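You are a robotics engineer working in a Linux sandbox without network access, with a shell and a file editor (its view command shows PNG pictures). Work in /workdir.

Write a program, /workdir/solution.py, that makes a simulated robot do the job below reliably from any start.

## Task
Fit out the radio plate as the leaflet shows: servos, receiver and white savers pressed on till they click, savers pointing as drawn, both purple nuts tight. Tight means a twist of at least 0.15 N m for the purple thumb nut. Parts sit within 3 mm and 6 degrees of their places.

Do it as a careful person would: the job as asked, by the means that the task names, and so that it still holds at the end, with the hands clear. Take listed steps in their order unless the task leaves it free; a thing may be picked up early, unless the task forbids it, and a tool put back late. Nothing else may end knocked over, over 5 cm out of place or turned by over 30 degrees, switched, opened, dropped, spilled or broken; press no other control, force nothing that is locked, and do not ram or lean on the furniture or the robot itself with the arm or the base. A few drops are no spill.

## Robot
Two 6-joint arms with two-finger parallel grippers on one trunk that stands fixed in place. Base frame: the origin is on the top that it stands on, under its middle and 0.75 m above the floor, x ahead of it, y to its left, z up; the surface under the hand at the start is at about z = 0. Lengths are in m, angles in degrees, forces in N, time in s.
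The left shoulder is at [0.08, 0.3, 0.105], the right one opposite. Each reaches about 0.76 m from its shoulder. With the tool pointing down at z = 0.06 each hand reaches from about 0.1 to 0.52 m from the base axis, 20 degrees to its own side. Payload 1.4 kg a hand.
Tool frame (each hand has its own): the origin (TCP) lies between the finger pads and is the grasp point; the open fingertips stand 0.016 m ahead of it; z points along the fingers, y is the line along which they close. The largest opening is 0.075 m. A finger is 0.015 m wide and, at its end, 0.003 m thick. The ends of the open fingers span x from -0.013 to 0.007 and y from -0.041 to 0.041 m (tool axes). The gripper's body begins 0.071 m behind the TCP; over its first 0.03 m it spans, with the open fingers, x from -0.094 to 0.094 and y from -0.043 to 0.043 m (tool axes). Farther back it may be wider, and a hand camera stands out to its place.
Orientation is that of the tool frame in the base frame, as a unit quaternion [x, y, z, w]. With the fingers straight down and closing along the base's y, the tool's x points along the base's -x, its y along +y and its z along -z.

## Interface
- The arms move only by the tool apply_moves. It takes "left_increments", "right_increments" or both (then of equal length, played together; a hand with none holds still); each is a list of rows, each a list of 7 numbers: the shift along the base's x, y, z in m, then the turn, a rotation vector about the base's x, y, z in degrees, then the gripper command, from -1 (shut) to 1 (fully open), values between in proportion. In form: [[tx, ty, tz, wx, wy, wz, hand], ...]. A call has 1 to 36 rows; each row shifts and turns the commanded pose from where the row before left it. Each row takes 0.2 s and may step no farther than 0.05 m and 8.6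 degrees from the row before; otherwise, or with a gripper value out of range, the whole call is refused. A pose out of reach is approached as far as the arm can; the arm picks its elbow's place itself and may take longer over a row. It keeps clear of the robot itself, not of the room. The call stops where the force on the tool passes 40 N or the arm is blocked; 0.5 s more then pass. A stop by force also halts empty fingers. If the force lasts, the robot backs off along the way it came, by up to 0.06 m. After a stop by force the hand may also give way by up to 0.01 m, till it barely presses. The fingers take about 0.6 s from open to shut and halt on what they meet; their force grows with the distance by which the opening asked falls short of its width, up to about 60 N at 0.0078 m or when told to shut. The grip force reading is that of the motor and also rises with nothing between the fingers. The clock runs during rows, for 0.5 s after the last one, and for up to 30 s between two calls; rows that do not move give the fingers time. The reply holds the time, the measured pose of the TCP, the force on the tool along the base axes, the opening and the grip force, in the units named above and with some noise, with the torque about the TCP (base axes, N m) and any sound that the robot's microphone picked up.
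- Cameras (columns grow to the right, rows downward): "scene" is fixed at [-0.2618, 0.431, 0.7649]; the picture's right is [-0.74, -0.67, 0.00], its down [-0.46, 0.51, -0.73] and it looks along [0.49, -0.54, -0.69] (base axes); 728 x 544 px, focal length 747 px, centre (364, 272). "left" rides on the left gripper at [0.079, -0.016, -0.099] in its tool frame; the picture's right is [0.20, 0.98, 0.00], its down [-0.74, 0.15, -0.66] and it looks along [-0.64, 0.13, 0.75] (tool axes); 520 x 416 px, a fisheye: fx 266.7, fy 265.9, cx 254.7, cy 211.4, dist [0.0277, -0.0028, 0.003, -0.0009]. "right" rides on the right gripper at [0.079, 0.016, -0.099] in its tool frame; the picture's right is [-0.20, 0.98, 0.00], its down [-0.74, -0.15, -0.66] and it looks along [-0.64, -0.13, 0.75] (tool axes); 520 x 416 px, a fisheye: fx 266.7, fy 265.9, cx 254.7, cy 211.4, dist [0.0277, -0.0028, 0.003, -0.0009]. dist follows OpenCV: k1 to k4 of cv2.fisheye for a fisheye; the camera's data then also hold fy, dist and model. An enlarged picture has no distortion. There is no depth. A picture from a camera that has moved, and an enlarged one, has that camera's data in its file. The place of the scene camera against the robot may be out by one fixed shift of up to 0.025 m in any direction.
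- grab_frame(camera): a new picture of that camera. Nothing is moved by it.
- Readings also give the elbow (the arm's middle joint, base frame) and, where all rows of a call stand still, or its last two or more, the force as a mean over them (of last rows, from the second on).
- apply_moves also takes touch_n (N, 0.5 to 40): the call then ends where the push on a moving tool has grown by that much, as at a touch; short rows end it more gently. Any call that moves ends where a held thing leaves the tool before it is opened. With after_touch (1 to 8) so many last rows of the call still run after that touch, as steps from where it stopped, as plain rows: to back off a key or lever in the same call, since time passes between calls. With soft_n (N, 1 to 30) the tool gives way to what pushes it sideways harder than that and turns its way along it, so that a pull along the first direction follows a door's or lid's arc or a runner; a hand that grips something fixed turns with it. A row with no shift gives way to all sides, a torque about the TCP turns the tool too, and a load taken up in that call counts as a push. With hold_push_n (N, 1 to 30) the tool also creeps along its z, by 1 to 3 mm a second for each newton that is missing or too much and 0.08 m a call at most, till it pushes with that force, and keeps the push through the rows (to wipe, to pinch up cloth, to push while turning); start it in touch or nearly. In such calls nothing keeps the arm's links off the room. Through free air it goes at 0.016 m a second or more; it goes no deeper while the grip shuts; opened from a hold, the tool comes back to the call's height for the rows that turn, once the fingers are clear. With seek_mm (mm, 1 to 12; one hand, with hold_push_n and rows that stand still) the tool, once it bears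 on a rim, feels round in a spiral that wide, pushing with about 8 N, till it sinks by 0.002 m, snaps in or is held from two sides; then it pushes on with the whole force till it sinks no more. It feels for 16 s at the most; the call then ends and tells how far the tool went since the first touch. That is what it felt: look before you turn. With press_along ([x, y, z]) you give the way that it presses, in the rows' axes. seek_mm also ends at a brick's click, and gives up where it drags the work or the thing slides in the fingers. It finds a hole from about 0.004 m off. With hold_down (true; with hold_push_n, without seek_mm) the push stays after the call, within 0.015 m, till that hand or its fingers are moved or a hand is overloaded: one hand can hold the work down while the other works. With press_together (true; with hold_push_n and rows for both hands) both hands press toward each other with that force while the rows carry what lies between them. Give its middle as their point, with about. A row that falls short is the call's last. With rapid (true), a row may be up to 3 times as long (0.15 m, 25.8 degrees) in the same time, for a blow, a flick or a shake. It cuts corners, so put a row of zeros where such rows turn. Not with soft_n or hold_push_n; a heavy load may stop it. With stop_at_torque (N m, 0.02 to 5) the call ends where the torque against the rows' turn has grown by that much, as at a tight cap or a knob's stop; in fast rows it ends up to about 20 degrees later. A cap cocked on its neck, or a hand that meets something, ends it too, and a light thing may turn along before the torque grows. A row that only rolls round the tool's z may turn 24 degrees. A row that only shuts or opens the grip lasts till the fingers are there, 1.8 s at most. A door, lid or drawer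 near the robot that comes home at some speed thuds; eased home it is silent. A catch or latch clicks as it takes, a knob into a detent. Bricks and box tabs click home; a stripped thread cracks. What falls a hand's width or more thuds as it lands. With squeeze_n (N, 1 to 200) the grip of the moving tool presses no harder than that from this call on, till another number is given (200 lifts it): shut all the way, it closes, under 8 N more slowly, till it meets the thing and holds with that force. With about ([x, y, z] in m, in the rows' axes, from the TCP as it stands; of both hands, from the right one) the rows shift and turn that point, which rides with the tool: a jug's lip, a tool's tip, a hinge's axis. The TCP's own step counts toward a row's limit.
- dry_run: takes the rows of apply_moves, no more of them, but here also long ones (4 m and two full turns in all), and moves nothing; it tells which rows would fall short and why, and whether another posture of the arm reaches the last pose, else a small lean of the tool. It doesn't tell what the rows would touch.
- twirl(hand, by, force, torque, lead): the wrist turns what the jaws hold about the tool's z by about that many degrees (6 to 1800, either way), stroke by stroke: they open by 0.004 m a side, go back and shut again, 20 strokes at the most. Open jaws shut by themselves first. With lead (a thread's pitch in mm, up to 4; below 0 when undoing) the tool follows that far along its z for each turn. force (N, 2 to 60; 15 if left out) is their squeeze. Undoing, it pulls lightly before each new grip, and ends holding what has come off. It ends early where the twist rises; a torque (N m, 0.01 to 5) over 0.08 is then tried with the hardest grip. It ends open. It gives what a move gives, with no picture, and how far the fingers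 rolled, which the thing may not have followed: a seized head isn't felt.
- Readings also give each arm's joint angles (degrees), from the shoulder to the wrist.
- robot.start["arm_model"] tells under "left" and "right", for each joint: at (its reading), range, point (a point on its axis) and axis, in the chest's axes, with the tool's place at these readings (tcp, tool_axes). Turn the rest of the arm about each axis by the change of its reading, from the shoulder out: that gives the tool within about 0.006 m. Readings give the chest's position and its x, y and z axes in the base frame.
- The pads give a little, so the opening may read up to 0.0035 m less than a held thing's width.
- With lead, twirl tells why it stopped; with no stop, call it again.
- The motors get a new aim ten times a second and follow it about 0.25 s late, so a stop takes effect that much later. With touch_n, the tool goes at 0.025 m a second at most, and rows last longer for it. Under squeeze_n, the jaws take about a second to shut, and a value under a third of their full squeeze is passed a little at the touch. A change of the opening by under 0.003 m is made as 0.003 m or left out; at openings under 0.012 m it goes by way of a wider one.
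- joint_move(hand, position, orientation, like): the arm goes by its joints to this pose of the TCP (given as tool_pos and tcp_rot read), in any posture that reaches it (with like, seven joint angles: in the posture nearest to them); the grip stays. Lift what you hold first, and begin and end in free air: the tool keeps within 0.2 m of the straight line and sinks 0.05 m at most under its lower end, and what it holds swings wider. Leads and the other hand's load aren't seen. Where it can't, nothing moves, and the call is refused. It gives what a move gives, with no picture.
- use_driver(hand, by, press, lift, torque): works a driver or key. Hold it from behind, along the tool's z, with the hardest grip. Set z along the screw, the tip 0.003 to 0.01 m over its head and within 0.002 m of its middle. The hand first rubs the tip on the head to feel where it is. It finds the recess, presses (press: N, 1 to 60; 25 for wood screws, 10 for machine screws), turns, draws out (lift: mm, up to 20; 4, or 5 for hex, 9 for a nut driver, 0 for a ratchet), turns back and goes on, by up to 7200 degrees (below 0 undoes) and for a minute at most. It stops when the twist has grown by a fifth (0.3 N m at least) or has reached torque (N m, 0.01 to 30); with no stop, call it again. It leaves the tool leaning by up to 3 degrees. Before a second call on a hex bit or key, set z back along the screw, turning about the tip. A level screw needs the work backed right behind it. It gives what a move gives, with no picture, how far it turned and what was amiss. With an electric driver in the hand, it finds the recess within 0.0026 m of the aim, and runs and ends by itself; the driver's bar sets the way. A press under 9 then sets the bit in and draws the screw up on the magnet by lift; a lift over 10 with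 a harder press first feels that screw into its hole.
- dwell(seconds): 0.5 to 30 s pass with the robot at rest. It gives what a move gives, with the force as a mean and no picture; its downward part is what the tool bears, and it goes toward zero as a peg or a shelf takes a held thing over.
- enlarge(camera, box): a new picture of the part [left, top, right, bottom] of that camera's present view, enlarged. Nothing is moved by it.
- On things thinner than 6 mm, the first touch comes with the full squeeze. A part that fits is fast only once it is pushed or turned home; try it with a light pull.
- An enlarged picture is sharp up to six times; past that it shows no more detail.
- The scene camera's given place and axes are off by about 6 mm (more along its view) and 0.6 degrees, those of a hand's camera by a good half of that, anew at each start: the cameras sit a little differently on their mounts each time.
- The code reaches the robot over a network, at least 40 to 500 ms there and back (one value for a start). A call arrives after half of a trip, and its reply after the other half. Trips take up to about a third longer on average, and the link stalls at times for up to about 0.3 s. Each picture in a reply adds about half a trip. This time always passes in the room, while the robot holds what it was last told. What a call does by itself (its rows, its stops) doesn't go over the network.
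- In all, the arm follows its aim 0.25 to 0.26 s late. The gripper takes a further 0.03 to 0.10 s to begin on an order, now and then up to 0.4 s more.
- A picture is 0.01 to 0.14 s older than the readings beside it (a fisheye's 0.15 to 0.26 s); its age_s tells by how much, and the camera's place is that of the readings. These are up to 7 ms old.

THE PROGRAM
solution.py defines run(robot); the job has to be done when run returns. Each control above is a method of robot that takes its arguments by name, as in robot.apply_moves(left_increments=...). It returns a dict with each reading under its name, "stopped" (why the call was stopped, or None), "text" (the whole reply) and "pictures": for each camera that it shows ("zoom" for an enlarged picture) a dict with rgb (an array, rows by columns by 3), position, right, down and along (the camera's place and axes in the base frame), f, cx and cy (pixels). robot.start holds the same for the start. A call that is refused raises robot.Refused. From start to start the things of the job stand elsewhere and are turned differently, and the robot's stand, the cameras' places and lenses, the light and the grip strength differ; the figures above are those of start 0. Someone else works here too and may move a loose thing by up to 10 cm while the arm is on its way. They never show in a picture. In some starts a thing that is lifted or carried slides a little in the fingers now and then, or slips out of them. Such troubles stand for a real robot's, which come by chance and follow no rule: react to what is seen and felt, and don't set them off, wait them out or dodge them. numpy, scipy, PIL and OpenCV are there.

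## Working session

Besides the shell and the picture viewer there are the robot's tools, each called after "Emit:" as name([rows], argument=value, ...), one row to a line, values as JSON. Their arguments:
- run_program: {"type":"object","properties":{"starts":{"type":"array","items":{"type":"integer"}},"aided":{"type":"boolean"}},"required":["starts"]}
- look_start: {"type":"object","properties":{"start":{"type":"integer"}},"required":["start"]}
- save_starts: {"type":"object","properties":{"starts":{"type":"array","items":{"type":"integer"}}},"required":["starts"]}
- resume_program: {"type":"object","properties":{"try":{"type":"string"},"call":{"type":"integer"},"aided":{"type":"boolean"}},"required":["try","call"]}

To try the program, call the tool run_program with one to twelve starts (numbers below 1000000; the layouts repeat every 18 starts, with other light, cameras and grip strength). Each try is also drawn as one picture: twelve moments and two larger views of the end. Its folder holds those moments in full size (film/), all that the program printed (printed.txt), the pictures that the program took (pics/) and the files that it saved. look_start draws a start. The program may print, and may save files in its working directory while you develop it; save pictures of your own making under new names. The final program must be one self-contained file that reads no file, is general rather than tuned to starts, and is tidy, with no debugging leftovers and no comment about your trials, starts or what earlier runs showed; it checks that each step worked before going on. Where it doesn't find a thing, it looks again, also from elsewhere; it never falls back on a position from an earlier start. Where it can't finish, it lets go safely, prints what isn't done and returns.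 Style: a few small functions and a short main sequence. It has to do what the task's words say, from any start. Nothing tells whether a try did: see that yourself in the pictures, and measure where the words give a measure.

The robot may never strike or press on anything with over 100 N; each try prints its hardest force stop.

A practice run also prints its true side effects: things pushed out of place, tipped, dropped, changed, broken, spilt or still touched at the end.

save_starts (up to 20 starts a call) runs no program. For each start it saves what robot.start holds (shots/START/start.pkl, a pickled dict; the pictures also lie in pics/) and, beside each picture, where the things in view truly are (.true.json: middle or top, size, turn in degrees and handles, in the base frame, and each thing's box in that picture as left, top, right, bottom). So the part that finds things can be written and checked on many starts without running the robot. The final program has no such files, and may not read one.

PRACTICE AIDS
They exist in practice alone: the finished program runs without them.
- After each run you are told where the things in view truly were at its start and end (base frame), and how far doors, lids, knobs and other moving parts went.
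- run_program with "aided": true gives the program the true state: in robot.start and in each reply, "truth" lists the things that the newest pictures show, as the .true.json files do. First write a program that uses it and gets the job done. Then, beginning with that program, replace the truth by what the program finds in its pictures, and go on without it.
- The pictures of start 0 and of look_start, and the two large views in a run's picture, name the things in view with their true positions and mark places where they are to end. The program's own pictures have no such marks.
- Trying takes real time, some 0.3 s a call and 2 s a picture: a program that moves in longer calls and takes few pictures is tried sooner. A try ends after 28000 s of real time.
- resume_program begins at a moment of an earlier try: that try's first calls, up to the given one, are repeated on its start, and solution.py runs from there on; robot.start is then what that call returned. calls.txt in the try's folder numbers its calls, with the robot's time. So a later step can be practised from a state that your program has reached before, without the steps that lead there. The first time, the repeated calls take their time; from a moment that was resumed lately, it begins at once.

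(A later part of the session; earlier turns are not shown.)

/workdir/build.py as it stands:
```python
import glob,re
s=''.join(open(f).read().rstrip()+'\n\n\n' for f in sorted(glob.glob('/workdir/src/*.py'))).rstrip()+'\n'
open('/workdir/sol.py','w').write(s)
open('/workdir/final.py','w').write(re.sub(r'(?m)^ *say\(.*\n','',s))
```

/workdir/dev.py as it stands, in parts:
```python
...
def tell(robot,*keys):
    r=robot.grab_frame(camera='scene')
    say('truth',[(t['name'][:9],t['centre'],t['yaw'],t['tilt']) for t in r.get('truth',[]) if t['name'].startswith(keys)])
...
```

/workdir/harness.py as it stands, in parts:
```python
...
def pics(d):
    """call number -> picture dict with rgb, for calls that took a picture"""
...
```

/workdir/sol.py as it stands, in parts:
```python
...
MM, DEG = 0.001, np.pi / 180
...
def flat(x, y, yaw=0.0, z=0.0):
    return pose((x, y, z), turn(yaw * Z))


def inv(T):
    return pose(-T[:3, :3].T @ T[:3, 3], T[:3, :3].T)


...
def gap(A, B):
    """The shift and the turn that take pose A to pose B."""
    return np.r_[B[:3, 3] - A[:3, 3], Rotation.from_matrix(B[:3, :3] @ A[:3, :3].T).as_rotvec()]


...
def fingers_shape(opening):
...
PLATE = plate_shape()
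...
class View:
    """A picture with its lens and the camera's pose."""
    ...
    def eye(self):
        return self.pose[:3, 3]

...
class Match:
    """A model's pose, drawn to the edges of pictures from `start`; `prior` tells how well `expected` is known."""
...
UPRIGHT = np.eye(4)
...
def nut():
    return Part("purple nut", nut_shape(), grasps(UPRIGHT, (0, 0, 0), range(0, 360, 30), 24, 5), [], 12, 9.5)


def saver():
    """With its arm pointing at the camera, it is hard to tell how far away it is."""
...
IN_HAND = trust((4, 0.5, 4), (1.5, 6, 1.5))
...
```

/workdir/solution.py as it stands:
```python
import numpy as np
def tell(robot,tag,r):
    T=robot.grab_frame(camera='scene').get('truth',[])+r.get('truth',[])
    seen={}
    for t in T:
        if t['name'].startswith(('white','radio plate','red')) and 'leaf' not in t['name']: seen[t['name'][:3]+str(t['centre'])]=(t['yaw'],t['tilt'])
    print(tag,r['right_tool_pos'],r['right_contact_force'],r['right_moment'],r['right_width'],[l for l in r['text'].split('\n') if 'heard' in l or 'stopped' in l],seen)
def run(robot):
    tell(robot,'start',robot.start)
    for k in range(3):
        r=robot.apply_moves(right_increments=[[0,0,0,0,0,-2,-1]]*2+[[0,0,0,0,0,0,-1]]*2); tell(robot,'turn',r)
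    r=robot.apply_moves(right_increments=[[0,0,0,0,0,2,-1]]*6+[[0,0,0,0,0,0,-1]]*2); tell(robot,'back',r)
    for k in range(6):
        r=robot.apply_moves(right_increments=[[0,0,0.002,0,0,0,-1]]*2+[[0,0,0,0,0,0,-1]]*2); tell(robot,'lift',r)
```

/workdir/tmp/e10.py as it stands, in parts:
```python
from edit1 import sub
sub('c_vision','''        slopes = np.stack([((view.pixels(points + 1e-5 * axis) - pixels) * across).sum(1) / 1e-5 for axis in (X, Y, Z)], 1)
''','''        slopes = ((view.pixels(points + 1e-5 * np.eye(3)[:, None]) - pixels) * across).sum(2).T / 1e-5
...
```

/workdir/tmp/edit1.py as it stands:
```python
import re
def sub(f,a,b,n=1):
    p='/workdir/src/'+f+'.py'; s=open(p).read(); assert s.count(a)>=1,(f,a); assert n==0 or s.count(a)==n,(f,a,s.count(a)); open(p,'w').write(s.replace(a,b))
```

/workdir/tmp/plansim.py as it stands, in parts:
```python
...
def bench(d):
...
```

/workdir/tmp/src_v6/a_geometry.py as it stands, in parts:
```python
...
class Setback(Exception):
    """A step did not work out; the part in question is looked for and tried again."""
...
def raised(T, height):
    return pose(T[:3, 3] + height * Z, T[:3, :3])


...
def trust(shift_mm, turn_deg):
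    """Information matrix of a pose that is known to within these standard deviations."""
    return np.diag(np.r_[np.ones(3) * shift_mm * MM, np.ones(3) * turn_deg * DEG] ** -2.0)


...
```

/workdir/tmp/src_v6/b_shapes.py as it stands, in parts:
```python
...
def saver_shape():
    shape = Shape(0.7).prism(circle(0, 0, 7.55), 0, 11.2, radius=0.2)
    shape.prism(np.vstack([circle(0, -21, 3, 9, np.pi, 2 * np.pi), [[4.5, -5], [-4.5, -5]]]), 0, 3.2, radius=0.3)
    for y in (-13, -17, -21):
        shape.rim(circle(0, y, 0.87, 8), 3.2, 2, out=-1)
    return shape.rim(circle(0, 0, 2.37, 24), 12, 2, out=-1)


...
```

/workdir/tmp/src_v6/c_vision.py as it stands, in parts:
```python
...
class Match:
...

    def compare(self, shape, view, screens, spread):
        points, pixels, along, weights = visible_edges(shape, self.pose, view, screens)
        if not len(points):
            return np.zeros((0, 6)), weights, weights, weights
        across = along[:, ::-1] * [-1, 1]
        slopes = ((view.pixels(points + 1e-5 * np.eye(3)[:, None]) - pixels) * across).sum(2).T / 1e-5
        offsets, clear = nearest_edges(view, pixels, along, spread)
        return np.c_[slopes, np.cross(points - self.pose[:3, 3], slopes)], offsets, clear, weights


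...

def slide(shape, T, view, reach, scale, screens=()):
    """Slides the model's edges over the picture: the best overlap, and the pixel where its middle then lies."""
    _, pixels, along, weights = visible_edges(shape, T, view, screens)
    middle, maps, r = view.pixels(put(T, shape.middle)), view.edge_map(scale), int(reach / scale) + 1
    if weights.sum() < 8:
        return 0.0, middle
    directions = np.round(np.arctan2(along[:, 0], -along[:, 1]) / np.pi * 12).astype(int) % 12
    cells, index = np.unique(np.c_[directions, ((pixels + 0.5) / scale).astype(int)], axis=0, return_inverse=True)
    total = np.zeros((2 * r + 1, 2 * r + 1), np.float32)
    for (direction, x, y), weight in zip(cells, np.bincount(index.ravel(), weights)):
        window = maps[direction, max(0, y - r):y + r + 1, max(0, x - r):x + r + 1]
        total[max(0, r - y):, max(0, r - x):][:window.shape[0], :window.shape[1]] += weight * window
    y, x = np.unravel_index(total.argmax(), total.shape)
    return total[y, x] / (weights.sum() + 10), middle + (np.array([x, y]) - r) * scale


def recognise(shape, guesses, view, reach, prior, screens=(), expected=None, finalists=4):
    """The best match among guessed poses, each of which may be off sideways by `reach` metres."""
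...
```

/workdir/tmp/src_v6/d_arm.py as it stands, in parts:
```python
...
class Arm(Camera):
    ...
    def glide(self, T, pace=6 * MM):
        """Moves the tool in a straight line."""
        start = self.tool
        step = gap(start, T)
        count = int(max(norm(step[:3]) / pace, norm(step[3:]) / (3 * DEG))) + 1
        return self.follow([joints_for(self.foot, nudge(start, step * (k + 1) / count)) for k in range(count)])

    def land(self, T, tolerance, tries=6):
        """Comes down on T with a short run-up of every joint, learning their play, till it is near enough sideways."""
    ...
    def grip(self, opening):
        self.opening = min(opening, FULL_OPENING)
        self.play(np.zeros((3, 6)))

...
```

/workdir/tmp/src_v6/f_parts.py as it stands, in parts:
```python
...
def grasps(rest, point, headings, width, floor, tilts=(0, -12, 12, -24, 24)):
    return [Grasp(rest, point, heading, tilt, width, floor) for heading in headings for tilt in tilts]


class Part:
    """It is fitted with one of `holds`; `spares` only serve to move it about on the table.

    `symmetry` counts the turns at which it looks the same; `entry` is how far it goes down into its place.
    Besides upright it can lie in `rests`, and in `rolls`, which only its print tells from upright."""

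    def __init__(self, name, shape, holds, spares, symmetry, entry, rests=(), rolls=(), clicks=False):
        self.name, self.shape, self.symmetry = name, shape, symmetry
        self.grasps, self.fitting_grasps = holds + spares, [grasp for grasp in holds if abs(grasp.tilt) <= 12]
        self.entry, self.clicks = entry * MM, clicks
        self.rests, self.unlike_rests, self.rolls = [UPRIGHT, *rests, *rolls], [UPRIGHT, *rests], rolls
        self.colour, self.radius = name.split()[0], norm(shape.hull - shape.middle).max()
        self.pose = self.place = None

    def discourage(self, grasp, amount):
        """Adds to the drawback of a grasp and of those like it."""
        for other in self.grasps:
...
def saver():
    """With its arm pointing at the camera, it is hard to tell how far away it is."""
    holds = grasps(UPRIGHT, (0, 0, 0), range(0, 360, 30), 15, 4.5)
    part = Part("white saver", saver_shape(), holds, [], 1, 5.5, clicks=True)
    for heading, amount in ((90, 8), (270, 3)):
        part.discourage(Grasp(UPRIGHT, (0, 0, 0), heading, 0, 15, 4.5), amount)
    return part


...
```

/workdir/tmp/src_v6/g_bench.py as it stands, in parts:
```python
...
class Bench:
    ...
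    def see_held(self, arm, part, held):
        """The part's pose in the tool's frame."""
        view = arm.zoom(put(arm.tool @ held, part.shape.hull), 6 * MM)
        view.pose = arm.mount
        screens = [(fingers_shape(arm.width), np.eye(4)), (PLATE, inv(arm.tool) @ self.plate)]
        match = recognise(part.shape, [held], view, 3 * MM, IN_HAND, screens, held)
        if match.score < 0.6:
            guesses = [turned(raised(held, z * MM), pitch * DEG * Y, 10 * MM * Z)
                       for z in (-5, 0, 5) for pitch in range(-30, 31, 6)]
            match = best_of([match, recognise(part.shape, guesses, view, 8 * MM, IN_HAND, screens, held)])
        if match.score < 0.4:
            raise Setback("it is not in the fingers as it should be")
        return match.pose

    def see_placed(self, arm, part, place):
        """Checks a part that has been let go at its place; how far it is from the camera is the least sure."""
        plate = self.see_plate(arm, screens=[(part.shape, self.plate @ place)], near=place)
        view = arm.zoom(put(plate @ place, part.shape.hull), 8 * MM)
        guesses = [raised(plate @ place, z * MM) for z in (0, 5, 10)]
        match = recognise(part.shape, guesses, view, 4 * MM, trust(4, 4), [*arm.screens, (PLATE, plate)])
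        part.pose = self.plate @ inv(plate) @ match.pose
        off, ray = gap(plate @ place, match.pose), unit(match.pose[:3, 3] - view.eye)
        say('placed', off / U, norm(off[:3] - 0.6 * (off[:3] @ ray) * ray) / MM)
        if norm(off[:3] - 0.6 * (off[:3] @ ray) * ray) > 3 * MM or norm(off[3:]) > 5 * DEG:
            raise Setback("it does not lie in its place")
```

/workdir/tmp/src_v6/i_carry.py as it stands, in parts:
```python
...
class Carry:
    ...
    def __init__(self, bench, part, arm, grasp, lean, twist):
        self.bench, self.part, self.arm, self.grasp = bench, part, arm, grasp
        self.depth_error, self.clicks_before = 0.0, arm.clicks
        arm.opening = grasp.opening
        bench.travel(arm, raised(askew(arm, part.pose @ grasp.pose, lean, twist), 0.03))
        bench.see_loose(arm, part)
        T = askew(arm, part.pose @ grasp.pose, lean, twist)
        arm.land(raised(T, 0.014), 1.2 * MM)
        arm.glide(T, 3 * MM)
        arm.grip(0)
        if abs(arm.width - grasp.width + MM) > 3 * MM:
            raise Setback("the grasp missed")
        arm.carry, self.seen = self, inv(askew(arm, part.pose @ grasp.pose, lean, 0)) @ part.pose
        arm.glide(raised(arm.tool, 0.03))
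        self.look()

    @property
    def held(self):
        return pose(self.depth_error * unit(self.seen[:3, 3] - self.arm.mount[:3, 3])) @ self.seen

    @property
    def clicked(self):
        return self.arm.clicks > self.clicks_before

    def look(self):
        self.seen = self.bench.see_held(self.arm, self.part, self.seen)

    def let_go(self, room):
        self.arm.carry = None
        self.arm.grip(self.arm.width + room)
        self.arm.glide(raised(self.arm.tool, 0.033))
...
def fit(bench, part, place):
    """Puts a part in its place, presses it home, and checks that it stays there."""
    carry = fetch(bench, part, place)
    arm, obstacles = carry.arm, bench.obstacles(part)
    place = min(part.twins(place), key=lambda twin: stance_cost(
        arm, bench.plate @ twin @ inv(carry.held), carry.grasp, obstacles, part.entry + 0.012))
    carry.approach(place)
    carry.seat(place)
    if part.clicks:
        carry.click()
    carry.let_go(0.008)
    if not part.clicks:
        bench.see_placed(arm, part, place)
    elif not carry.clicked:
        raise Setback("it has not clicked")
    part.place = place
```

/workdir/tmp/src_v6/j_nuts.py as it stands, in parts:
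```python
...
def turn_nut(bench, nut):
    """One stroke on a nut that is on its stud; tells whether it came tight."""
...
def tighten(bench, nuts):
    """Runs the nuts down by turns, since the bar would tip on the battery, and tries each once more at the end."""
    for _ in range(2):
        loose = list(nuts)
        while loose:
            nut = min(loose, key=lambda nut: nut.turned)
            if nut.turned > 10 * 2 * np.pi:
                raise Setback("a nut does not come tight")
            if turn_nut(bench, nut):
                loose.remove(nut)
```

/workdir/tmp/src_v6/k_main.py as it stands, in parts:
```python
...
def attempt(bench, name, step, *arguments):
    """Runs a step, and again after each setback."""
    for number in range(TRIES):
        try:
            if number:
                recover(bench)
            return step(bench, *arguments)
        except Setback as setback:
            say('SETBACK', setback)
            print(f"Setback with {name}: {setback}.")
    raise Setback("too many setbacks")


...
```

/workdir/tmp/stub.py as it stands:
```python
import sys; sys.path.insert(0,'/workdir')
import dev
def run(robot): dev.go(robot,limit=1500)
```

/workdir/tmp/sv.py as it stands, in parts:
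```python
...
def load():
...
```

Emit:
resume_program(try="039_start214", call=736, aided=true)

```text
start 214: the program ran to its end; ended at 1876 s after 21 calls; force stops 0; side effects: radio saver is still touched; picture: runs/040_start214/film.png
truly, at the start (base frame, m): radio plate middle [0.194, -0.059, 0.045], turned -177.0 degrees; orange battery pack middle [0.166, -0.201, 0.015], turned -144.0 degrees; yellow battery bar middle [0.318, -0.276, 0.004], turned -99.0 degrees; blue servo middle [0.239, 0.132, 0.01], turned -56.0 degrees; white servo saver middle [0.329, 0.02, 0.006], turned -110.0 degrees; red servo middle [0.394, 0.064, 0.01], turned 108.0 degrees; white servo saver middle [0.344, -0.063, 0.006], turned 65.0 degrees; green receiver middle [0.336, -0.194, 0.009], turned -84.0 degrees; purple thumb nut middle [0.354, 0.179, 0.008], turned -180.0 degrees; purple thumb nut middle [0.182, -0.284, 0.008], turned 120.0 degrees; intake trumpet middle [0.355, 0.271, 0.021], turned -90.0 degrees; intake trumpet middle [0.359, 0.323, 0.021], turned -90.0 degrees; brass thumb nut middle [0.42, 0.295, 0.008], turned -90.0 degrees; brass thumb nut middle [0.42, 0.36, 0.008], turned -90.0 degrees; intake trumpet middle [0.359, 0.219, 0.021], turned -90.0 degrees; intake trumpet middle [0.355, 0.375, 0.021], turned -90.0 degrees
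truly, at the end (base frame, m): radio plate middle [0.194, -0.059, 0.045], turned -178.0 degrees; orange battery pack middle [0.128, -0.062, 0.057], turned 2.0 degrees; yellow battery bar middle [0.128, -0.062, 0.076], turned 2.0 degrees; blue servo middle [0.268, -0.056, 0.038], turned -178.0 degrees; white servo saver middle [0.267, -0.038, 0.062], turned -178.0 degrees; red servo middle [0.224, -0.058, 0.038], turned -178.0 degrees; white servo saver middle [0.216, -0.046, 0.069], turned -141.0 degrees; green receiver middle [0.18, -0.06, 0.052], turned -178.0 degrees; purple thumb nut middle [0.129, -0.097, 0.087], turned 166.0 degrees; purple thumb nut middle [0.126, -0.027, 0.087], turned -130.0 degrees; intake trumpet middle [0.359, 0.323, 0.021], turned -90.0 degrees; intake trumpet middle [0.355, 0.271, 0.021], turned -90.0 degrees; cylinder head middle [0.274, 0.3, 0.017], turned -90.0 degrees; intake trumpet middle [0.355, 0.375, 0.021], turned -90.0 degrees; intake trumpet middle [0.359, 0.219, 0.021], turned -90.0 degrees; brass thumb nut middle [0.42, 0.295, 0.008], turned -90.0 degrees
] {'rad[0.194, -0.059, 0.045]': (-178.0, 0), 'whi[0.267, -0.038, 0.062]': (-178.0, 0), 'red[0.224, -0.058, 0.038]': (-178.0, 0), 'whi[0.218, -0.041, 0.062]': (-143.0, 1)}
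turn [0.2269, -0.0533, 0.0746] [-1.9, -3.0, 5.2] [0.03, 0.05, 0.4] 0.0137 [] {'rad[0.194, -0.059, 0.045]': (-178.0, 0), 'whi[0.267, -0.038, 0.062]': (-178.0, 0), 'red[0.224, -0.058, 0.038]': (-178.0, 0), 'whi[0.218, -0.041, 0.062]': (-143.0, 0)}
turn [0.2267, -0.0536, 0.0746] [-2.6, -4.2, 5.6] [0.03, 0.08, 0.41] 0.0137 [] {'rad[0.194, -0.059, 0.045]': (-178.0, 0), 'whi[0.267, -0.038, 0.062]': (-178.0, 0), 'red[0.224, -0.058, 0.038]': (-178.0, 0), 'whi[0.218, -0.041, 0.062]': (-144.0, 1)}
back [0.2268, -0.0526, 0.0747] [-1.0, 3.0, 8.1] [0.06, -0.02, -0.29] 0.0137 [] {'rad[0.194, -0.059, 0.045]': (-178.0, 0), 'whi[0.267, -0.038, 0.062]': (-178.0, 0), 'red[0.224, -0.058, 0.038]': (-178.0, 0), 'whi[0.218, -0.041, 0.062]': (-141.0, 1)}
lift [0.2266, -0.0525, 0.0749] [-1.3, 1.2, 4.6] [0.09, -0.12, -0.17] 0.0137 [] {'rad[0.194, -0.059, 0.045]': (-178.0, 0), 'whi[0.267, -0.038, 0.062]': (-178.0, 0), 'red[0.224, -0.058, 0.038]': (-178.0, 0), 'whi[0.218, -0.041, 0.062]': (-141.0, 1)}
lift [0.2265, -0.0525, 0.0749] [-0.3, -0.6, 1.5] [0.19, -0.16, -0.08] 0.0137 [] {'rad[0.194, -0.059, 0.045]': (-178.0, 0), 'whi[0.267, -0.038, 0.062]': (-178.0, 0), 'red[0.224, -0.058, 0.038]': (-178.0, 0), 'whi[0.218, -0.041, 0.062]': (-142.0, 1)}
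lift [0.2263, -0.0531, 0.0752] [-1.6, -1.4, -2.0] [0.14, -0.21, -0.08] 0.0137 [] {'rad[0.194, -0.059, 0.045]': (-178.0, 0), 'whi[0.267, -0.038, 0.062]': (-178.0, 0), 'red[0.224, -0.058, 0.038]': (-178.0, 0), 'whi[0.218, -0.041, 0.062]': (-142.0, 1)}
lift [0.226, -0.0533, 0.0753] [-1.3, -0.6, -4.7] [0.13, -0.24, -0.1] 0.0137 [] {'rad[0.194, -0.059, 0.045]': (-178.0, 0), 'whi[0.267, -0.038, 0.062]': (-178.0, 0), 'red[0.224, -0.058, 0.038]': (-178.0, 0), 'whi[0.218, -0.041, 0.062]': (-142.0, 1)}
lift [0.2262, -0.0533, 0.0789] [0.4, -1.5, -1.2] [0.04, 0.01, -0.07] 0.0137 ['heard: pop'] {'rad[0.194, -0.059, 0.045]': (-178.0, 0), 'whi[0.267, -0.038, 0.062]': (-178.0, 0), 'red[0.224, -0.058, 0.038]': (-178.0, 0), 'whi[0.218, -0.042, 0.066]': (-141.0, 1), 'whi[0.218, -0.041, 0.065]': (-142.0, 1)}
lift [0.224, -0.0576, 0.0816] [-0.9, -1.0, -2.5] [0.05, -0.01, -0.03] 0.0137 [] {'rad[0.194, -0.059, 0.045]': (-178.0, 0), 'whi[0.267, -0.038, 0.062]': (-178.0, 0), 'red[0.224, -0.058, 0.038]': (-178.0, 0), 'whi[0.216, -0.046, 0.069]': (-141.0, 2), 'whi[0.216, -0.046, 0.068]': (-141.0, 2)}
```

```bash
cd /workdir; cp tmp/stub.py solution.py; cat harness.py | head -50; cat tmp/p7.py | head -30; ls runs/038_start73/pics | head -5; ls runs/038_start73; du -sh runs; df -h /workdir | tail -1
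```

```text
import pickle,os,time,numpy as np
class Log:
    """Proxy that records every call (without the pixels) in log.pkl."""
    def __init__(s,robot):
        s._r=robot; s.start=robot.start; s.Refused=robot.Refused; s.n=0; s.f=open('log.pkl','wb'); s._w('start',{},robot.start)
    def _w(s,name,k,r):
        r=dict(r); r['pictures']={c:{a:b for a,b in p.items() if a!='rgb'} for c,p in r.get('pictures',{}).items()}
        pickle.dump((s.n,name,k,r),s.f); s.f.flush()
    def note(s,tag,**k):
        pickle.dump((s.n,'note:'+tag,k,{}),s.f); s.f.flush()
    def __getattr__(s,name):
        def call(**k):
            r=getattr(s._r,name)(**k); s.n+=1; s._w(name,k,r); return r
        return call
def load(d):
    out=[]
    with open(d+'/log.pkl','rb') as f:
        while True:
            try: out.append(pickle.load(f))
            except EOFError: return out
def pics(d):
    """call number -> picture dict with rgb, for calls that took a picture"""
    from PIL import Image
    import glob
    files=sorted(f for f in glob.glob(d+'/pics/*.png') if not os.path.basename(f).startswith('000_'))
    L=[e for e in load(d) if e[1] in('enlarge','grab_frame')]
    out={}
    for e,f in zip(L,files):
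        p=dict(next(iter(e[3]['pictures'].values()))); p['file']=f; p['camera']=e[2]['camera']; out[e[0]]=p
    return out
def rgb(p):
    from PIL import Image
    p=dict(p); p['rgb']=np.array(Image.open(p['file']).convert('RGB')); return p
import sys; sys.path.insert(0,'tmp')
from plansim import *
def why(arm,T,g,o):
    q=joints_for(arm.foot,T); P=put(T,hand_points(g.opening)); d=o.solid[cells(P)]-P[:,2]; i=d.argmax()
    _,J,_=linkage(arm.foot,q); ua=unit(J[2]-J[1]); fu=norm(P-J[1]-np.outer(((P-J[1])@ua).clip(0,UPPER_ARM),ua)).min()
    return '%s q%s solid %.0f at %s (%s) room %.0f/%.0f upper %.0f unseen %.0f risk %.1f'%(arm.name[0],q/DEG,d[i]/MM,hand_points(g.opening)[i]/MM,P[i]/MM,room_from_robot(arm,q)/MM,room_from_robot(arm,joints_for(arm.foot,raised(T,.03)))/MM,fu/MM,(o.unseen[cells(P)]-P[:,2]).max()/MM,o.risk(arm,q,hand_points(g.opening))[1])
if __name__=='__main__':
    d,k=sys.argv[1],int(sys.argv[2])
    b=bench('runs/'+d)
    for p,pl in zip(b.parts[:k],PL): p.place=in_plate(*pl)
    p=b.parts[k]; o=b.obstacles(p); print(d,p.name,p.middle/MM,np.arctan2(*p.pose[1::-1,0])/DEG,'plate',b.state[18:20]/MM,b.state[20]/DEG)
    for arm in b.arms:
      for g in p.grasps:
        T=p.pose@g.pose
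        if g.rest is p.rest_of(p.pose) and arm.reaches(T) is not None: print(int(g.width/MM),put(g.pose,FINGERTIP*Z)/MM,g.tilt,why(arm,T,g,o),'%.1f'%stance_cost(arm,T,g,o,.03))
000_left.json
000_left.png
000_right.json
000_right.png
000_scene.json
calls.txt
ck_1.pkl
ck_10.pkl
ck_11.pkl
ck_2.pkl
ck_3.pkl
ck_4.pkl
ck_5.pkl
ck_6.pkl
ck_7.pkl
ck_8.pkl
ck_9.pkl
film
film.png
fits.pkl
log.pkl
log.txt
map.png
ov
pics
printed.txt
solution.py
8.4G	runs
/dev/vda        252G  9.9G   72G  13% /
```

```bash
cd /workdir; cat > tmp/sv1.py <<'E'
from sol import *; from harness import *; import sys,glob
np.set_printoptions(precision=1,suppress=True,linewidth=220)
sv=saver()
def fits(run):
    out=[]
    with open(run+'/fits.pkl','rb') as f:
        while True:
            try: out.append(pickle.load(f))
            except EOFError: return out
for run in sorted(glob.glob('runs/%s*'%sys.argv[1])):
    P=pics(run); L={n:r for n,name,k,r in load(run)}; last=-99
    for e in fits(run):
        if e['what']=='see_held' and e['shape']=='saver':
            if e['n']-last<12: continue
            last=e['n']
            v=View(rgb(P[e['n']]),e['cam']); scr=[(fingers_shape(e['width']),np.eye(4)),(PLATE,inv(e['tool'])@e['plate'])]
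            ms=[Match([(sv.shape,v)],e['pose']@flat(0,0,y*DEG),IN_HAND,None,scr) for y in range(0,360,8)]
            ev=np.array([(m.score-0.3)*m.support for m in ms]); ya=np.array([gap(e['pose'],m.pose)[5]/DEG for m in ms])
            k=ev.argmax(); far=np.abs(ya)>10; j=np.flatnonzero(far)[ev[far].argmax()]
            d=-e['pose'][:3,1]
            print(run[-2:],e['n'],'head %3.0f'%((np.arctan2(d[1],d[0])/DEG+90)%360),'was %.2f'%e['score'],'| best %.0f yaw %.1f %.2f/%d | far %.0f yaw %.0f %.2f/%d'%(ev[k],ya[k],ms[k].score,ms[k].support,ev[j],ya[j],ms[j].score,ms[j].support),flush=True)
E
time ./py tmp/sv1.py 038
```

```text
73 848 head  31 was 0.56 | best 48 yaw 0.2 0.56/181 | far 22 yaw -166 0.54/92
73 860 head  32 was 0.55 | best 47 yaw 0.1 0.55/182 | far 27 yaw -94 0.57/99
73 878 head  29 was 0.63 | best 61 yaw -0.1 0.63/182 | far 32 yaw -176 0.64/94
73 890 head  29 was 0.61 | best 57 yaw 0.0 0.61/182 | far 31 yaw -176 0.62/95
80 794 head 298 was 0.65 | best 39 yaw -0.1 0.65/112 | far 28 yaw 32 0.61/90
80 807 head 298 was 0.67 | best 43 yaw -0.0 0.67/117 | far 31 yaw 32 0.65/88
80 820 head   0 was 0.60 | best 46 yaw 0.1 0.60/152 | far 24 yaw -128 0.55/93
80 833 head   0 was 0.64 | best 51 yaw -0.0 0.63/156 | far 32 yaw -33 0.63/96
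82 681 head 359 was 0.64 | best 57 yaw -0.1 0.64/168 | far 32 yaw -40 0.65/91
82 693 head 359 was 0.70 | best 68 yaw 0.0 0.70/170 | far 41 yaw -40 0.75/91
82 710 head 149 was 0.61 | best 58 yaw -0.2 0.62/184 | far 25 yaw 88 0.55/100
82 722 head 150 was 0.69 | best 72 yaw 0.0 0.69/184 | far 37 yaw 160 0.68/99
85 758 head 331 was 0.53 | best 26 yaw 0.2 0.54/110 | far 24 yaw -16 0.55/96
85 782 head 180 was 0.60 | best 55 yaw -0.0 0.60/184 | far 31 yaw 136 0.63/94
85 794 head 180 was 0.63 | best 61 yaw -0.0 0.63/184 | far 36 yaw 144 0.69/91
86 638 head 150 was 0.62 | best 58 yaw -0.1 0.62/181 | far 27 yaw 176 0.58/95
86 654 head 150 was 0.65 | best 63 yaw 0.0 0.65/182 | far 41 yaw -168 0.69/103
86 671 head  30 was 0.64 | best 59 yaw 0.2 0.64/170 | far 31 yaw -64 0.63/94
86 683 head  30 was 0.55 | best 43 yaw -0.1 0.55/172 | far 24 yaw -64 0.55/95
87 834 head 210 was 0.38 | best 41 yaw -7.1 0.51/197 | far 31 yaw 93 0.56/120
87 856 head 359 was 0.47 | best 34 yaw -0.1 0.48/189 | far 24 yaw -62 0.54/100
87 875 head   0 was 0.62 | best 61 yaw 0.0 0.62/187 | far 38 yaw -118 0.65/109
87 888 head   0 was 0.59 | best 55 yaw -0.0 0.59/187 | far 37 yaw -142 0.65/106
87 911 head  31 was 0.62 | best 56 yaw 0.1 0.63/171 | far 27 yaw -168 0.58/93
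87 923 head  31 was 0.56 | best 45 yaw -0.0 0.56/172 | far 22 yaw -160 0.54/91
90 613 head 150 was 0.63 | best 61 yaw -0.0 0.63/183 | far 32 yaw 168 0.64/95
90 627 head 150 was 0.62 | best 59 yaw 0.0 0.62/183 | far 28 yaw 168 0.60/93
90 643 head 151 was 0.59 | best 53 yaw 0.0 0.59/184 | far 28 yaw 88 0.57/103
90 655 head 151 was 0.63 | best 60 yaw 0.0 0.63/183 | far 30 yaw 88 0.60/101
93 884 head 149 was 0.71 | best 79 yaw -0.0 0.71/193 | far 36 yaw -172 0.63/109
93 898 head 149 was 0.72 | best 81 yaw -0.0 0.72/193 | far 43 yaw 164 0.70/107
93 917 head 209 was 0.67 | best 59 yaw -0.1 0.67/158 | far 40 yaw 120 0.75/89
93 932 head 208 was 0.73 | best 68 yaw -0.0 0.73/157 | far 47 yaw 128 0.83/89
94 651 head 330 was 0.72 | best 50 yaw 0.0 0.72/119 | far 38 yaw -16 0.69/96
94 664 head 330 was 0.71 | best 48 yaw -0.0 0.71/118 | far 37 yaw -16 0.68/96
94 679 head  30 was 0.63 | best 61 yaw 0.1 0.63/183 | far 25 yaw -173 0.56/92
94 693 head  30 was 0.66 | best 69 yaw 0.1 0.66/190 | far 25 yaw -174 0.57/92
96 678 head 330 was 0.58 | best 45 yaw 0.0 0.58/159 | far 26 yaw -112 0.59/90
96 695 head 331 was 0.50 | best 31 yaw -0.0 0.50/155 | far 23 yaw -104 0.55/94
96 717 head 150 was 0.57 | best 48 yaw 0.0 0.57/178 | far 25 yaw 72 0.55/97
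96 729 head 150 was 0.63 | best 60 yaw 0.0 0.63/179 | far 31 yaw 64 0.57/115
97 720 head 210 was 0.62 | best 54 yaw -0.0 0.62/170 | far 35 yaw 104 0.65/99
97 733 head 210 was 0.66 | best 62 yaw 0.0 0.66/172 | far 38 yaw 104 0.69/98
97 749 head 151 was 0.54 | best 46 yaw 0.0 0.55/185 | far 20 yaw 88 0.50/100
97 763 head 152 was 0.55 | best 46 yaw 0.0 0.55/183 | far 28 yaw 168 0.60/94
99 611 head 209 was 0.54 | best 43 yaw -0.2 0.55/170 | far 29 yaw 111 0.59/101
99 625 head 208 was 0.68 | best 65 yaw -0.0 0.68/170 | far 46 yaw 112 0.75/101
99 642 head 300 was 0.63 | best 38 yaw -0.0 0.63/114 | far 31 yaw -63 0.60/104
99 655 head 300 was 0.73 | best 46 yaw -0.0 0.73/108 | far 38 yaw 16 0.71/93
real	0m24.117s
user	0m24.042s
sys	0m0.180s
```

```bash
cd /workdir; cat > tmp/e12.py <<'E'
from edit1 import sub
sub('c_vision','''    def compare(self, shape, view, screens, spread):
''','''    @property
    def evidence(self):
        """How much more of the model is borne out than would be by chance."""
        return (self.score - 0.3) * self.support

    def compare(self, shape, view, screens, spread):
''')
sub('c_vision','''def slide(shape''','''def swivelled(shape, match, view, prior, screens):
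    """The best match among all turns of a matched pose about its own axis."""
    starts = [match.pose @ flat(0, 0, yaw * DEG) for yaw in range(0, 360, 8)]
    return max((Match([(shape, view)], T, prior, None, screens) for T in starts), key=lambda other: other.evidence)


def slide(shape''')
sub('f_parts','''    Besides upright it can lie in `rests`, and in `rolls`, which only its print tells from upright."""

    def __init__(self, name, shape, holds, spares, symmetry, entry, rests=(), rolls=(), clicks=False):
''','''    Besides upright it can lie in `rests`, and in `rolls`, which only its print tells from upright.
    One that `swivels` has a round hub, so neither the fingers nor its seat set the way it points."""

    def __init__(self, name, shape, holds, spares, symmetry, entry, rests=(), rolls=(), clicks=False, swivels=False):
''')
sub('f_parts','self.entry, self.clicks = entry * MM, clicks','self.entry, self.clicks, self.swivels = entry * MM, clicks, swivels')
sub('f_parts','''    """With its arm pointing at the camera, it is hard to tell how far away it is."""
    holds = grasps(UPRIGHT, (0, 0, 0), range(0, 360, 30), 15, 4.5)
    part = Part("white saver", saver_shape(), holds, [], 1, 5.5, clicks=True)
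    for heading, amount in ((90, 8), (270, 3)):
''','''    """Its arm has to show beside the fingers; with that pointing at the camera, its distance is hard to tell."""
    holds = grasps(UPRIGHT, (0, 0, 0), [*range(-15, 200, 30), 270], 15, 4.5)
    part = Part("white saver", saver_shape(), holds, [], 1, 5.5, clicks=True, swivels=True)
    for heading, amount in ((90, 8), (270, 3), (-15, 1.5), (195, 1.5)):
''')
sub('g_bench','''        if match.score < 0.4:
            raise Setback("it is not in''','''        if part.swivels:
            match = swivelled(part.shape, match, view, IN_HAND, screens)
        if match.score < 0.4 or part.swivels and match.support < 135:
            raise Setback("it is not in''')
sub('g_bench','''        match = recognise(part.shape, guesses, view, 4 * MM, trust(4, 4), [*arm.screens, (PLATE, plate)])
''','''        screens = [*arm.screens, (PLATE, plate)]
        match = recognise(part.shape, guesses, view, 4 * MM, trust(4, 4), screens)
        if part.swivels:
            match = swivelled(part.shape, match, view, trust(4, (1, 1, 4)), screens)
''')
sub('i_carry','''        self.depth_error, self.clicks_before = 0.0, arm.clicks
        arm.opening = grasp.opening
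''','''        arm.opening, self.depth_error = grasp.opening, 0.0
''')
sub('i_carry','''        arm.glide(raised(arm.tool, 0.03))
        self.look()
''','''        arm.glide(raised(arm.tool, 0.03))
        self.clicks_before = arm.clicks
        self.look()
''')
sub('i_carry','''    if not part.clicks:
        bench.see_placed(arm, part, place)
    elif not carry.clicked:
        raise Setback("it has not clicked")
''','''    if part.clicks and not carry.clicked:
        raise Setback("it has not clicked")
    if part.swivels or not part.clicks:
        bench.see_placed(arm, part, place)
''')
sub('j_nuts','''            if turn_nut(bench, nut):
                loose.remove(nut)
''','''            if turn_nut(bench, nut):
                if nut.turned < 4 * 2 * np.pi:
                    raise Setback("a nut binds before it is down")
                loose.remove(nut)
''')
sub('k_main','''            print(f"Setback with''','''            say('SETBACK', setback)
            print(f"Setback with''')
E
cd tmp; python3 e12.py; cd ..; python3 build.py; cat tmp/plansim.py; ls runs | grep -c 037; ls -d runs/03[78]*
```

```text
"""Plans the whole job offline on saved benches."""
from sol import *; import sol,pickle,time,glob,sys
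from harness import load
sol.say=lambda *a:None; sol.SceneCamera=Camera
np.set_printoptions(precision=0,suppress=True,linewidth=220,floatmode='fixed')
PL=[(-74,0,16),(-30,0,16),(14,0,43.5),(66,0,43.5),(66,0,72.5),(66,35,80.5),(66,-35,80.5),(-74,-10,56),(-30,-10,56)]
class R: pass
def bench(d):
    old=pickle.load(open(d+'/ck_1.pkl','rb')); r=R(); r.start=pickle.load(open('shots/0/start.pkl','rb'))
    b=Bench(r,[servo("blue"), servo("red"), receiver(), battery(), bar(), nut(), nut(), saver(), saver()])
    b.bare=old.bare; b.state[-3:]=old.state[-3:]
    for p,q in zip(b.parts,old.parts):
        p.pose=q.pose
        if p.pose is not None: p.pose[2,3]-=put(p.pose,p.shape.hull)[:,2].min()
    b.arms[0].calibrated=True
    return b
def sim(b,verbose=False):
    out=[]
    for part,pl in zip(b.parts,PL):
        place=in_plate(*pl); s=''
        if part.pose is None or norm(part.middle[:2])>.76: out.append('?'); continue
        for k in range(6):
            o=b.obstacles(part)
            try: arm,g,lean,stop=plan(b.arms,part,b.plate@place,o)
            except Setback: s+='NOWAY@%s'%(part.middle[:2]/MM); break
            c1=stance_cost(arm,askew(arm,part.pose@g.pose,*lean),g,o,.03)
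            c2=stance_cost(arm,stop@g.pose,g,o,.03) if stop is not None else min(stance_cost(arm,T@g.pose,g,o,part.entry+.015) for T in part.twins(b.plate@place))
            s+='%s%d/%d%s(%.0f,%.0f)'%(arm.name[0],g.width/MM,g.tilt,'+%d,%d'%tuple(lean) if lean.any() else '',c1,c2)
            if stop is None: break
            s+='>'; part.pose=stop
        if 'nut' in part.name: s+=' st%d'%(3*max(len(stroke_for(b,a,part,place,inv(g.pose))) for a in b.arms for g in part.grasps[:3]))
        part.place=place; out.append(s)
    return out
if __name__=='__main__':
    for d in sorted(sum((glob.glob('runs/%s*'%r) for r in sys.argv[1:]),[])):
        if glob.glob(d+'/ck_1.pkl'): print(int(d.split('start')[1])%18,' | '.join(sim(bench(d))),flush=True)
12
runs/037_start73
runs/037_start74
runs/037_start77
runs/037_start80
runs/037_start82
runs/037_start83
runs/037_start84
runs/037_start85
runs/037_start86
runs/037_start87
runs/037_start88
runs/037_start89
runs/038_start73
runs/038_start80
runs/038_start82
runs/038_start85
runs/038_start86
runs/038_start87
runs/038_start90
runs/038_start93
runs/038_start94
runs/038_start96
runs/038_start97
runs/038_start99
```

```bash
cd /workdir; (./py tmp/plansim.py 037 > tmp/ps_a.txt &  ./py tmp/plansim.py 038_start9 > tmp/ps_b.txt; wait); cat tmp/ps_a.txt tmp/ps_b.txt | sort -n | cut -c1-260
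```

```text
0 r54/-45(2,2)>r20/0(1,0) | r54/-40(2,2)>r20/0(0,1) | r26/0(0,1) | r29/0(0,1) | r18/0(1,1) | r24/0(0,1) st243 | r24/0(0,2) st213 | r15/0(0,0) | r15/0(0,0)
1 r38/0(0,0)>r54/-45(2,1)>l20/0(2,2) | r54/40(3,2)>r20/0(0,3) | r36/0(2,1) | r29/0(0,0) | r18/0(1,2) | r24/0(0,1) st216 | r24/0(0,1) st168 | l15/0(4,2) | r15/0(0,2)
2 r40/0(0,0)>r54/-45(2,1)>r20/0(0,0) | l54/-40(5,4)>r20/0(0,1) | r36/0(0,0) | r29/0(0,2) | r18/0(1,1) | r24/0(0,1) st246 | r24/0(0,2) st204 | r15/0(0,0) | r15/0(0,0)
3 r54/-15(1,1)>r54/40(2,2)>r20/0(0,0) | l54/-40(6,4)>r20/0(0,1) | r26/12(4,3) | r29/0(0,1) | r18/0(1,1) | r24/-24(2,1)>r24/0(0,1) st246 | r24/0(0,1) st249 | r15/12(2,2) | r15/0(0,0)
4 r40/12(0,0)>r54/40(2,2)>r20/0(0,0) | l38/-24+5,0(7,3)>r54/40(2,2)>r20/0(0,1) | r36/0(0,1) | r29/0(0,1) | r18/12(3,2) | r24/0(0,1) st216 | r24/0(0,1) st237 | r15/0(0,0) | l15/12(4,4)
5 r54/40(87,2)>r20/0(0,0) | l54/-40(4,4)>r20/0(0,1) | r26/-24(0,0)>r36/0(0,1) | r29/0(0,1) | r18/0(1,3) | r24/0(0,2) st201 | r24/0(1,1) st213 | r15/0(1,0) | l15/-24(9,3)>r15/0(0,0)
6 r40/-12(0,0)>r54/-45(2,1)>r20/0(0,0) | r38/0(0,0)>r54/-45(2,1)>r20/0(0,1) | l36/24(3,2)>r36/0(0,0) | r29/0(0,1) | r18/0(1,1) | l24/-12(2,2)>r24/0(0,1) st237 | r24/-12(0,0) st243 | r15/0(1,0) | l15/0(2,3)
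7 r54/0(1,1)>r54/-45(2,1)>r20/0(0,1) | l54/-40(4,4)>r20/0(0,1) | r36/-12(0,0) | r29/0(3,0) | r18/12+0,10(3,1) | r24/0(0,1) st246 | r24/0(2,1) st240 | r15/0(2,1) | r15/0(1,0)
8 r54/40(3,2)>r20/0(0,0) | r38/-12(0,0)>r54/-45(2,1)>r20/0(0,1) | ? | r29/24(5,0)>r29/0(0,0) | ? | r24/0(1,1) st216 | r24/12(6,0) st216 | r15/0(0,0) | r15/0(0,0)
9 r54/-45(3,1)>r20/0(0,0) | r54/-45(2,1)>r20/0(0,1) | r26/0(0,1) | r29/0(3,1) | r18/0(1,1) | r24/0(0,1) st246 | r24/0(4,1) st240 | r15/0(1,0) | r15/-12(0,0)
10 r54/-45(2,1)>r20/0(1,2) | l54/-45(10,3)>r20/0(0,1) | r36/0(0,1) | r29/0(2,1) | r18/0(1,1) | r24/0(0,1) st234 | r24/0(0,1) st237 | r15/0(0,0) | r15/0(0,0)
11 l54/-40(5,5)>r20/0(1,1) | r54/-15(1,1)>r54/40(2,2)>r20/0(0,1) | l26/-12(2,3) | r29/0(0,1) | r18/0+0,-10(5,1)>r18/0(1,1) | r24/0(0,1) st231 | r24/0(0,1) st240 | r15/-12(1,0) | r15/0(1,0)
12 r54/-45(2,2)>r20/0(0,0) | r54/-40(2,2)>r20/0(0,1) | r26/0(0,1) | r29/0(0,1) | r18/0(1,1) | r24/0(0,1) st249 | r24/0(3,1) st225 | r15/0(0,0) | r15/0(0,0)
13 r54/-40(2,2)>r20/0(1,0) | r54/-45(2,2)>r20/0(0,1) | r36/0(0,0) | r29/0(0,1) | r18/0(1,1) | r24/0(0,1) st228 | r24/0(0,1) st171 | r15/0(0,0) | r15/0(0,0)
14 r38/-12(0,0)>r54/-45(2,2)>r20/0(0,0) | l54/-40(4,4)>r20/0(0,1) | r36/0(0,0) | r29/0(2,1) | r18/0(1,1) | r24/0(0,1) st216 | r24/0(3,1) st240 | r15/0(1,0) | r15/0(4,0)
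15 r54/-45(2,2)>r20/0(1,1) | r54/-40(2,2)>r20/0(0,2) | r26/0(0,1) | r52/30(2,1)>r29/0(0,1) | r18/0(14,1) | r24/0(1,1) st213 | r24/0(0,1) st234 | r15/0(1,1) | r15/0(0,1)
16 r54/40(4,2)>r20/0(0,0) | r38/-12(0,0)>r54/40(2,2)>r20/0(0,1) | r36/0(0,0) | r29/0(3,1) | r18/0(1,1) | r24/0(17,1) st222 | l24/0(2,3) st153 | r15/0(1,0) | r15/0(0,0)
17 r54/-40(2,2)>r20/0(0,0) | r38/-12(0,0)>r54/-45(2,1)>r20/0(0,1) | r36/0(0,0) | r29/0(6,1) | r18/-12(7,1) | r24/0(0,1) st255 | r24/0(0,1) st246 | r15/0(2,0) | r15/0(0,0)
```

```bash
cd /workdir; cat > tmp/e13.py <<'E'
from edit1 import sub
sub('i_carry','''        self.arm.grip(self.arm.width + 8 * MM)
        self.arm.glide(higher, 1.5 * MM)
        self.arm.grip(0)
''','''        self.arm.grip(self.grasp.opening)
        self.arm.glide(raised(higher, 0.012), 3 * MM)
        self.arm.land(higher, 1 * MM, 3)
        self.arm.grip(0)
''')
E
cd tmp; python3 e13.py; cd ..; python3 build.py; cat solution.py; cat tmp/sum.sh
```

```text
import sys; sys.path.insert(0,'/workdir')
import dev
def run(robot): dev.go(robot,limit=1500)
# short digest of runs: tmp/sum.sh 031
for d in /workdir/runs/$1_start*; do echo "== $(basename $d): $(grep -c . $d/log.txt) lines, last step $(grep STEP $d/log.txt | tail -1)"; grep -E "SETBACK|Traceback|Error|>>" $d/log.txt | grep -v -E "heard: snap$|torque grew" | sed 's/; the commanded pose.*//; s/apply_moves//' | cut -c1-${2:-170} | head -${3:-12}; done
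```

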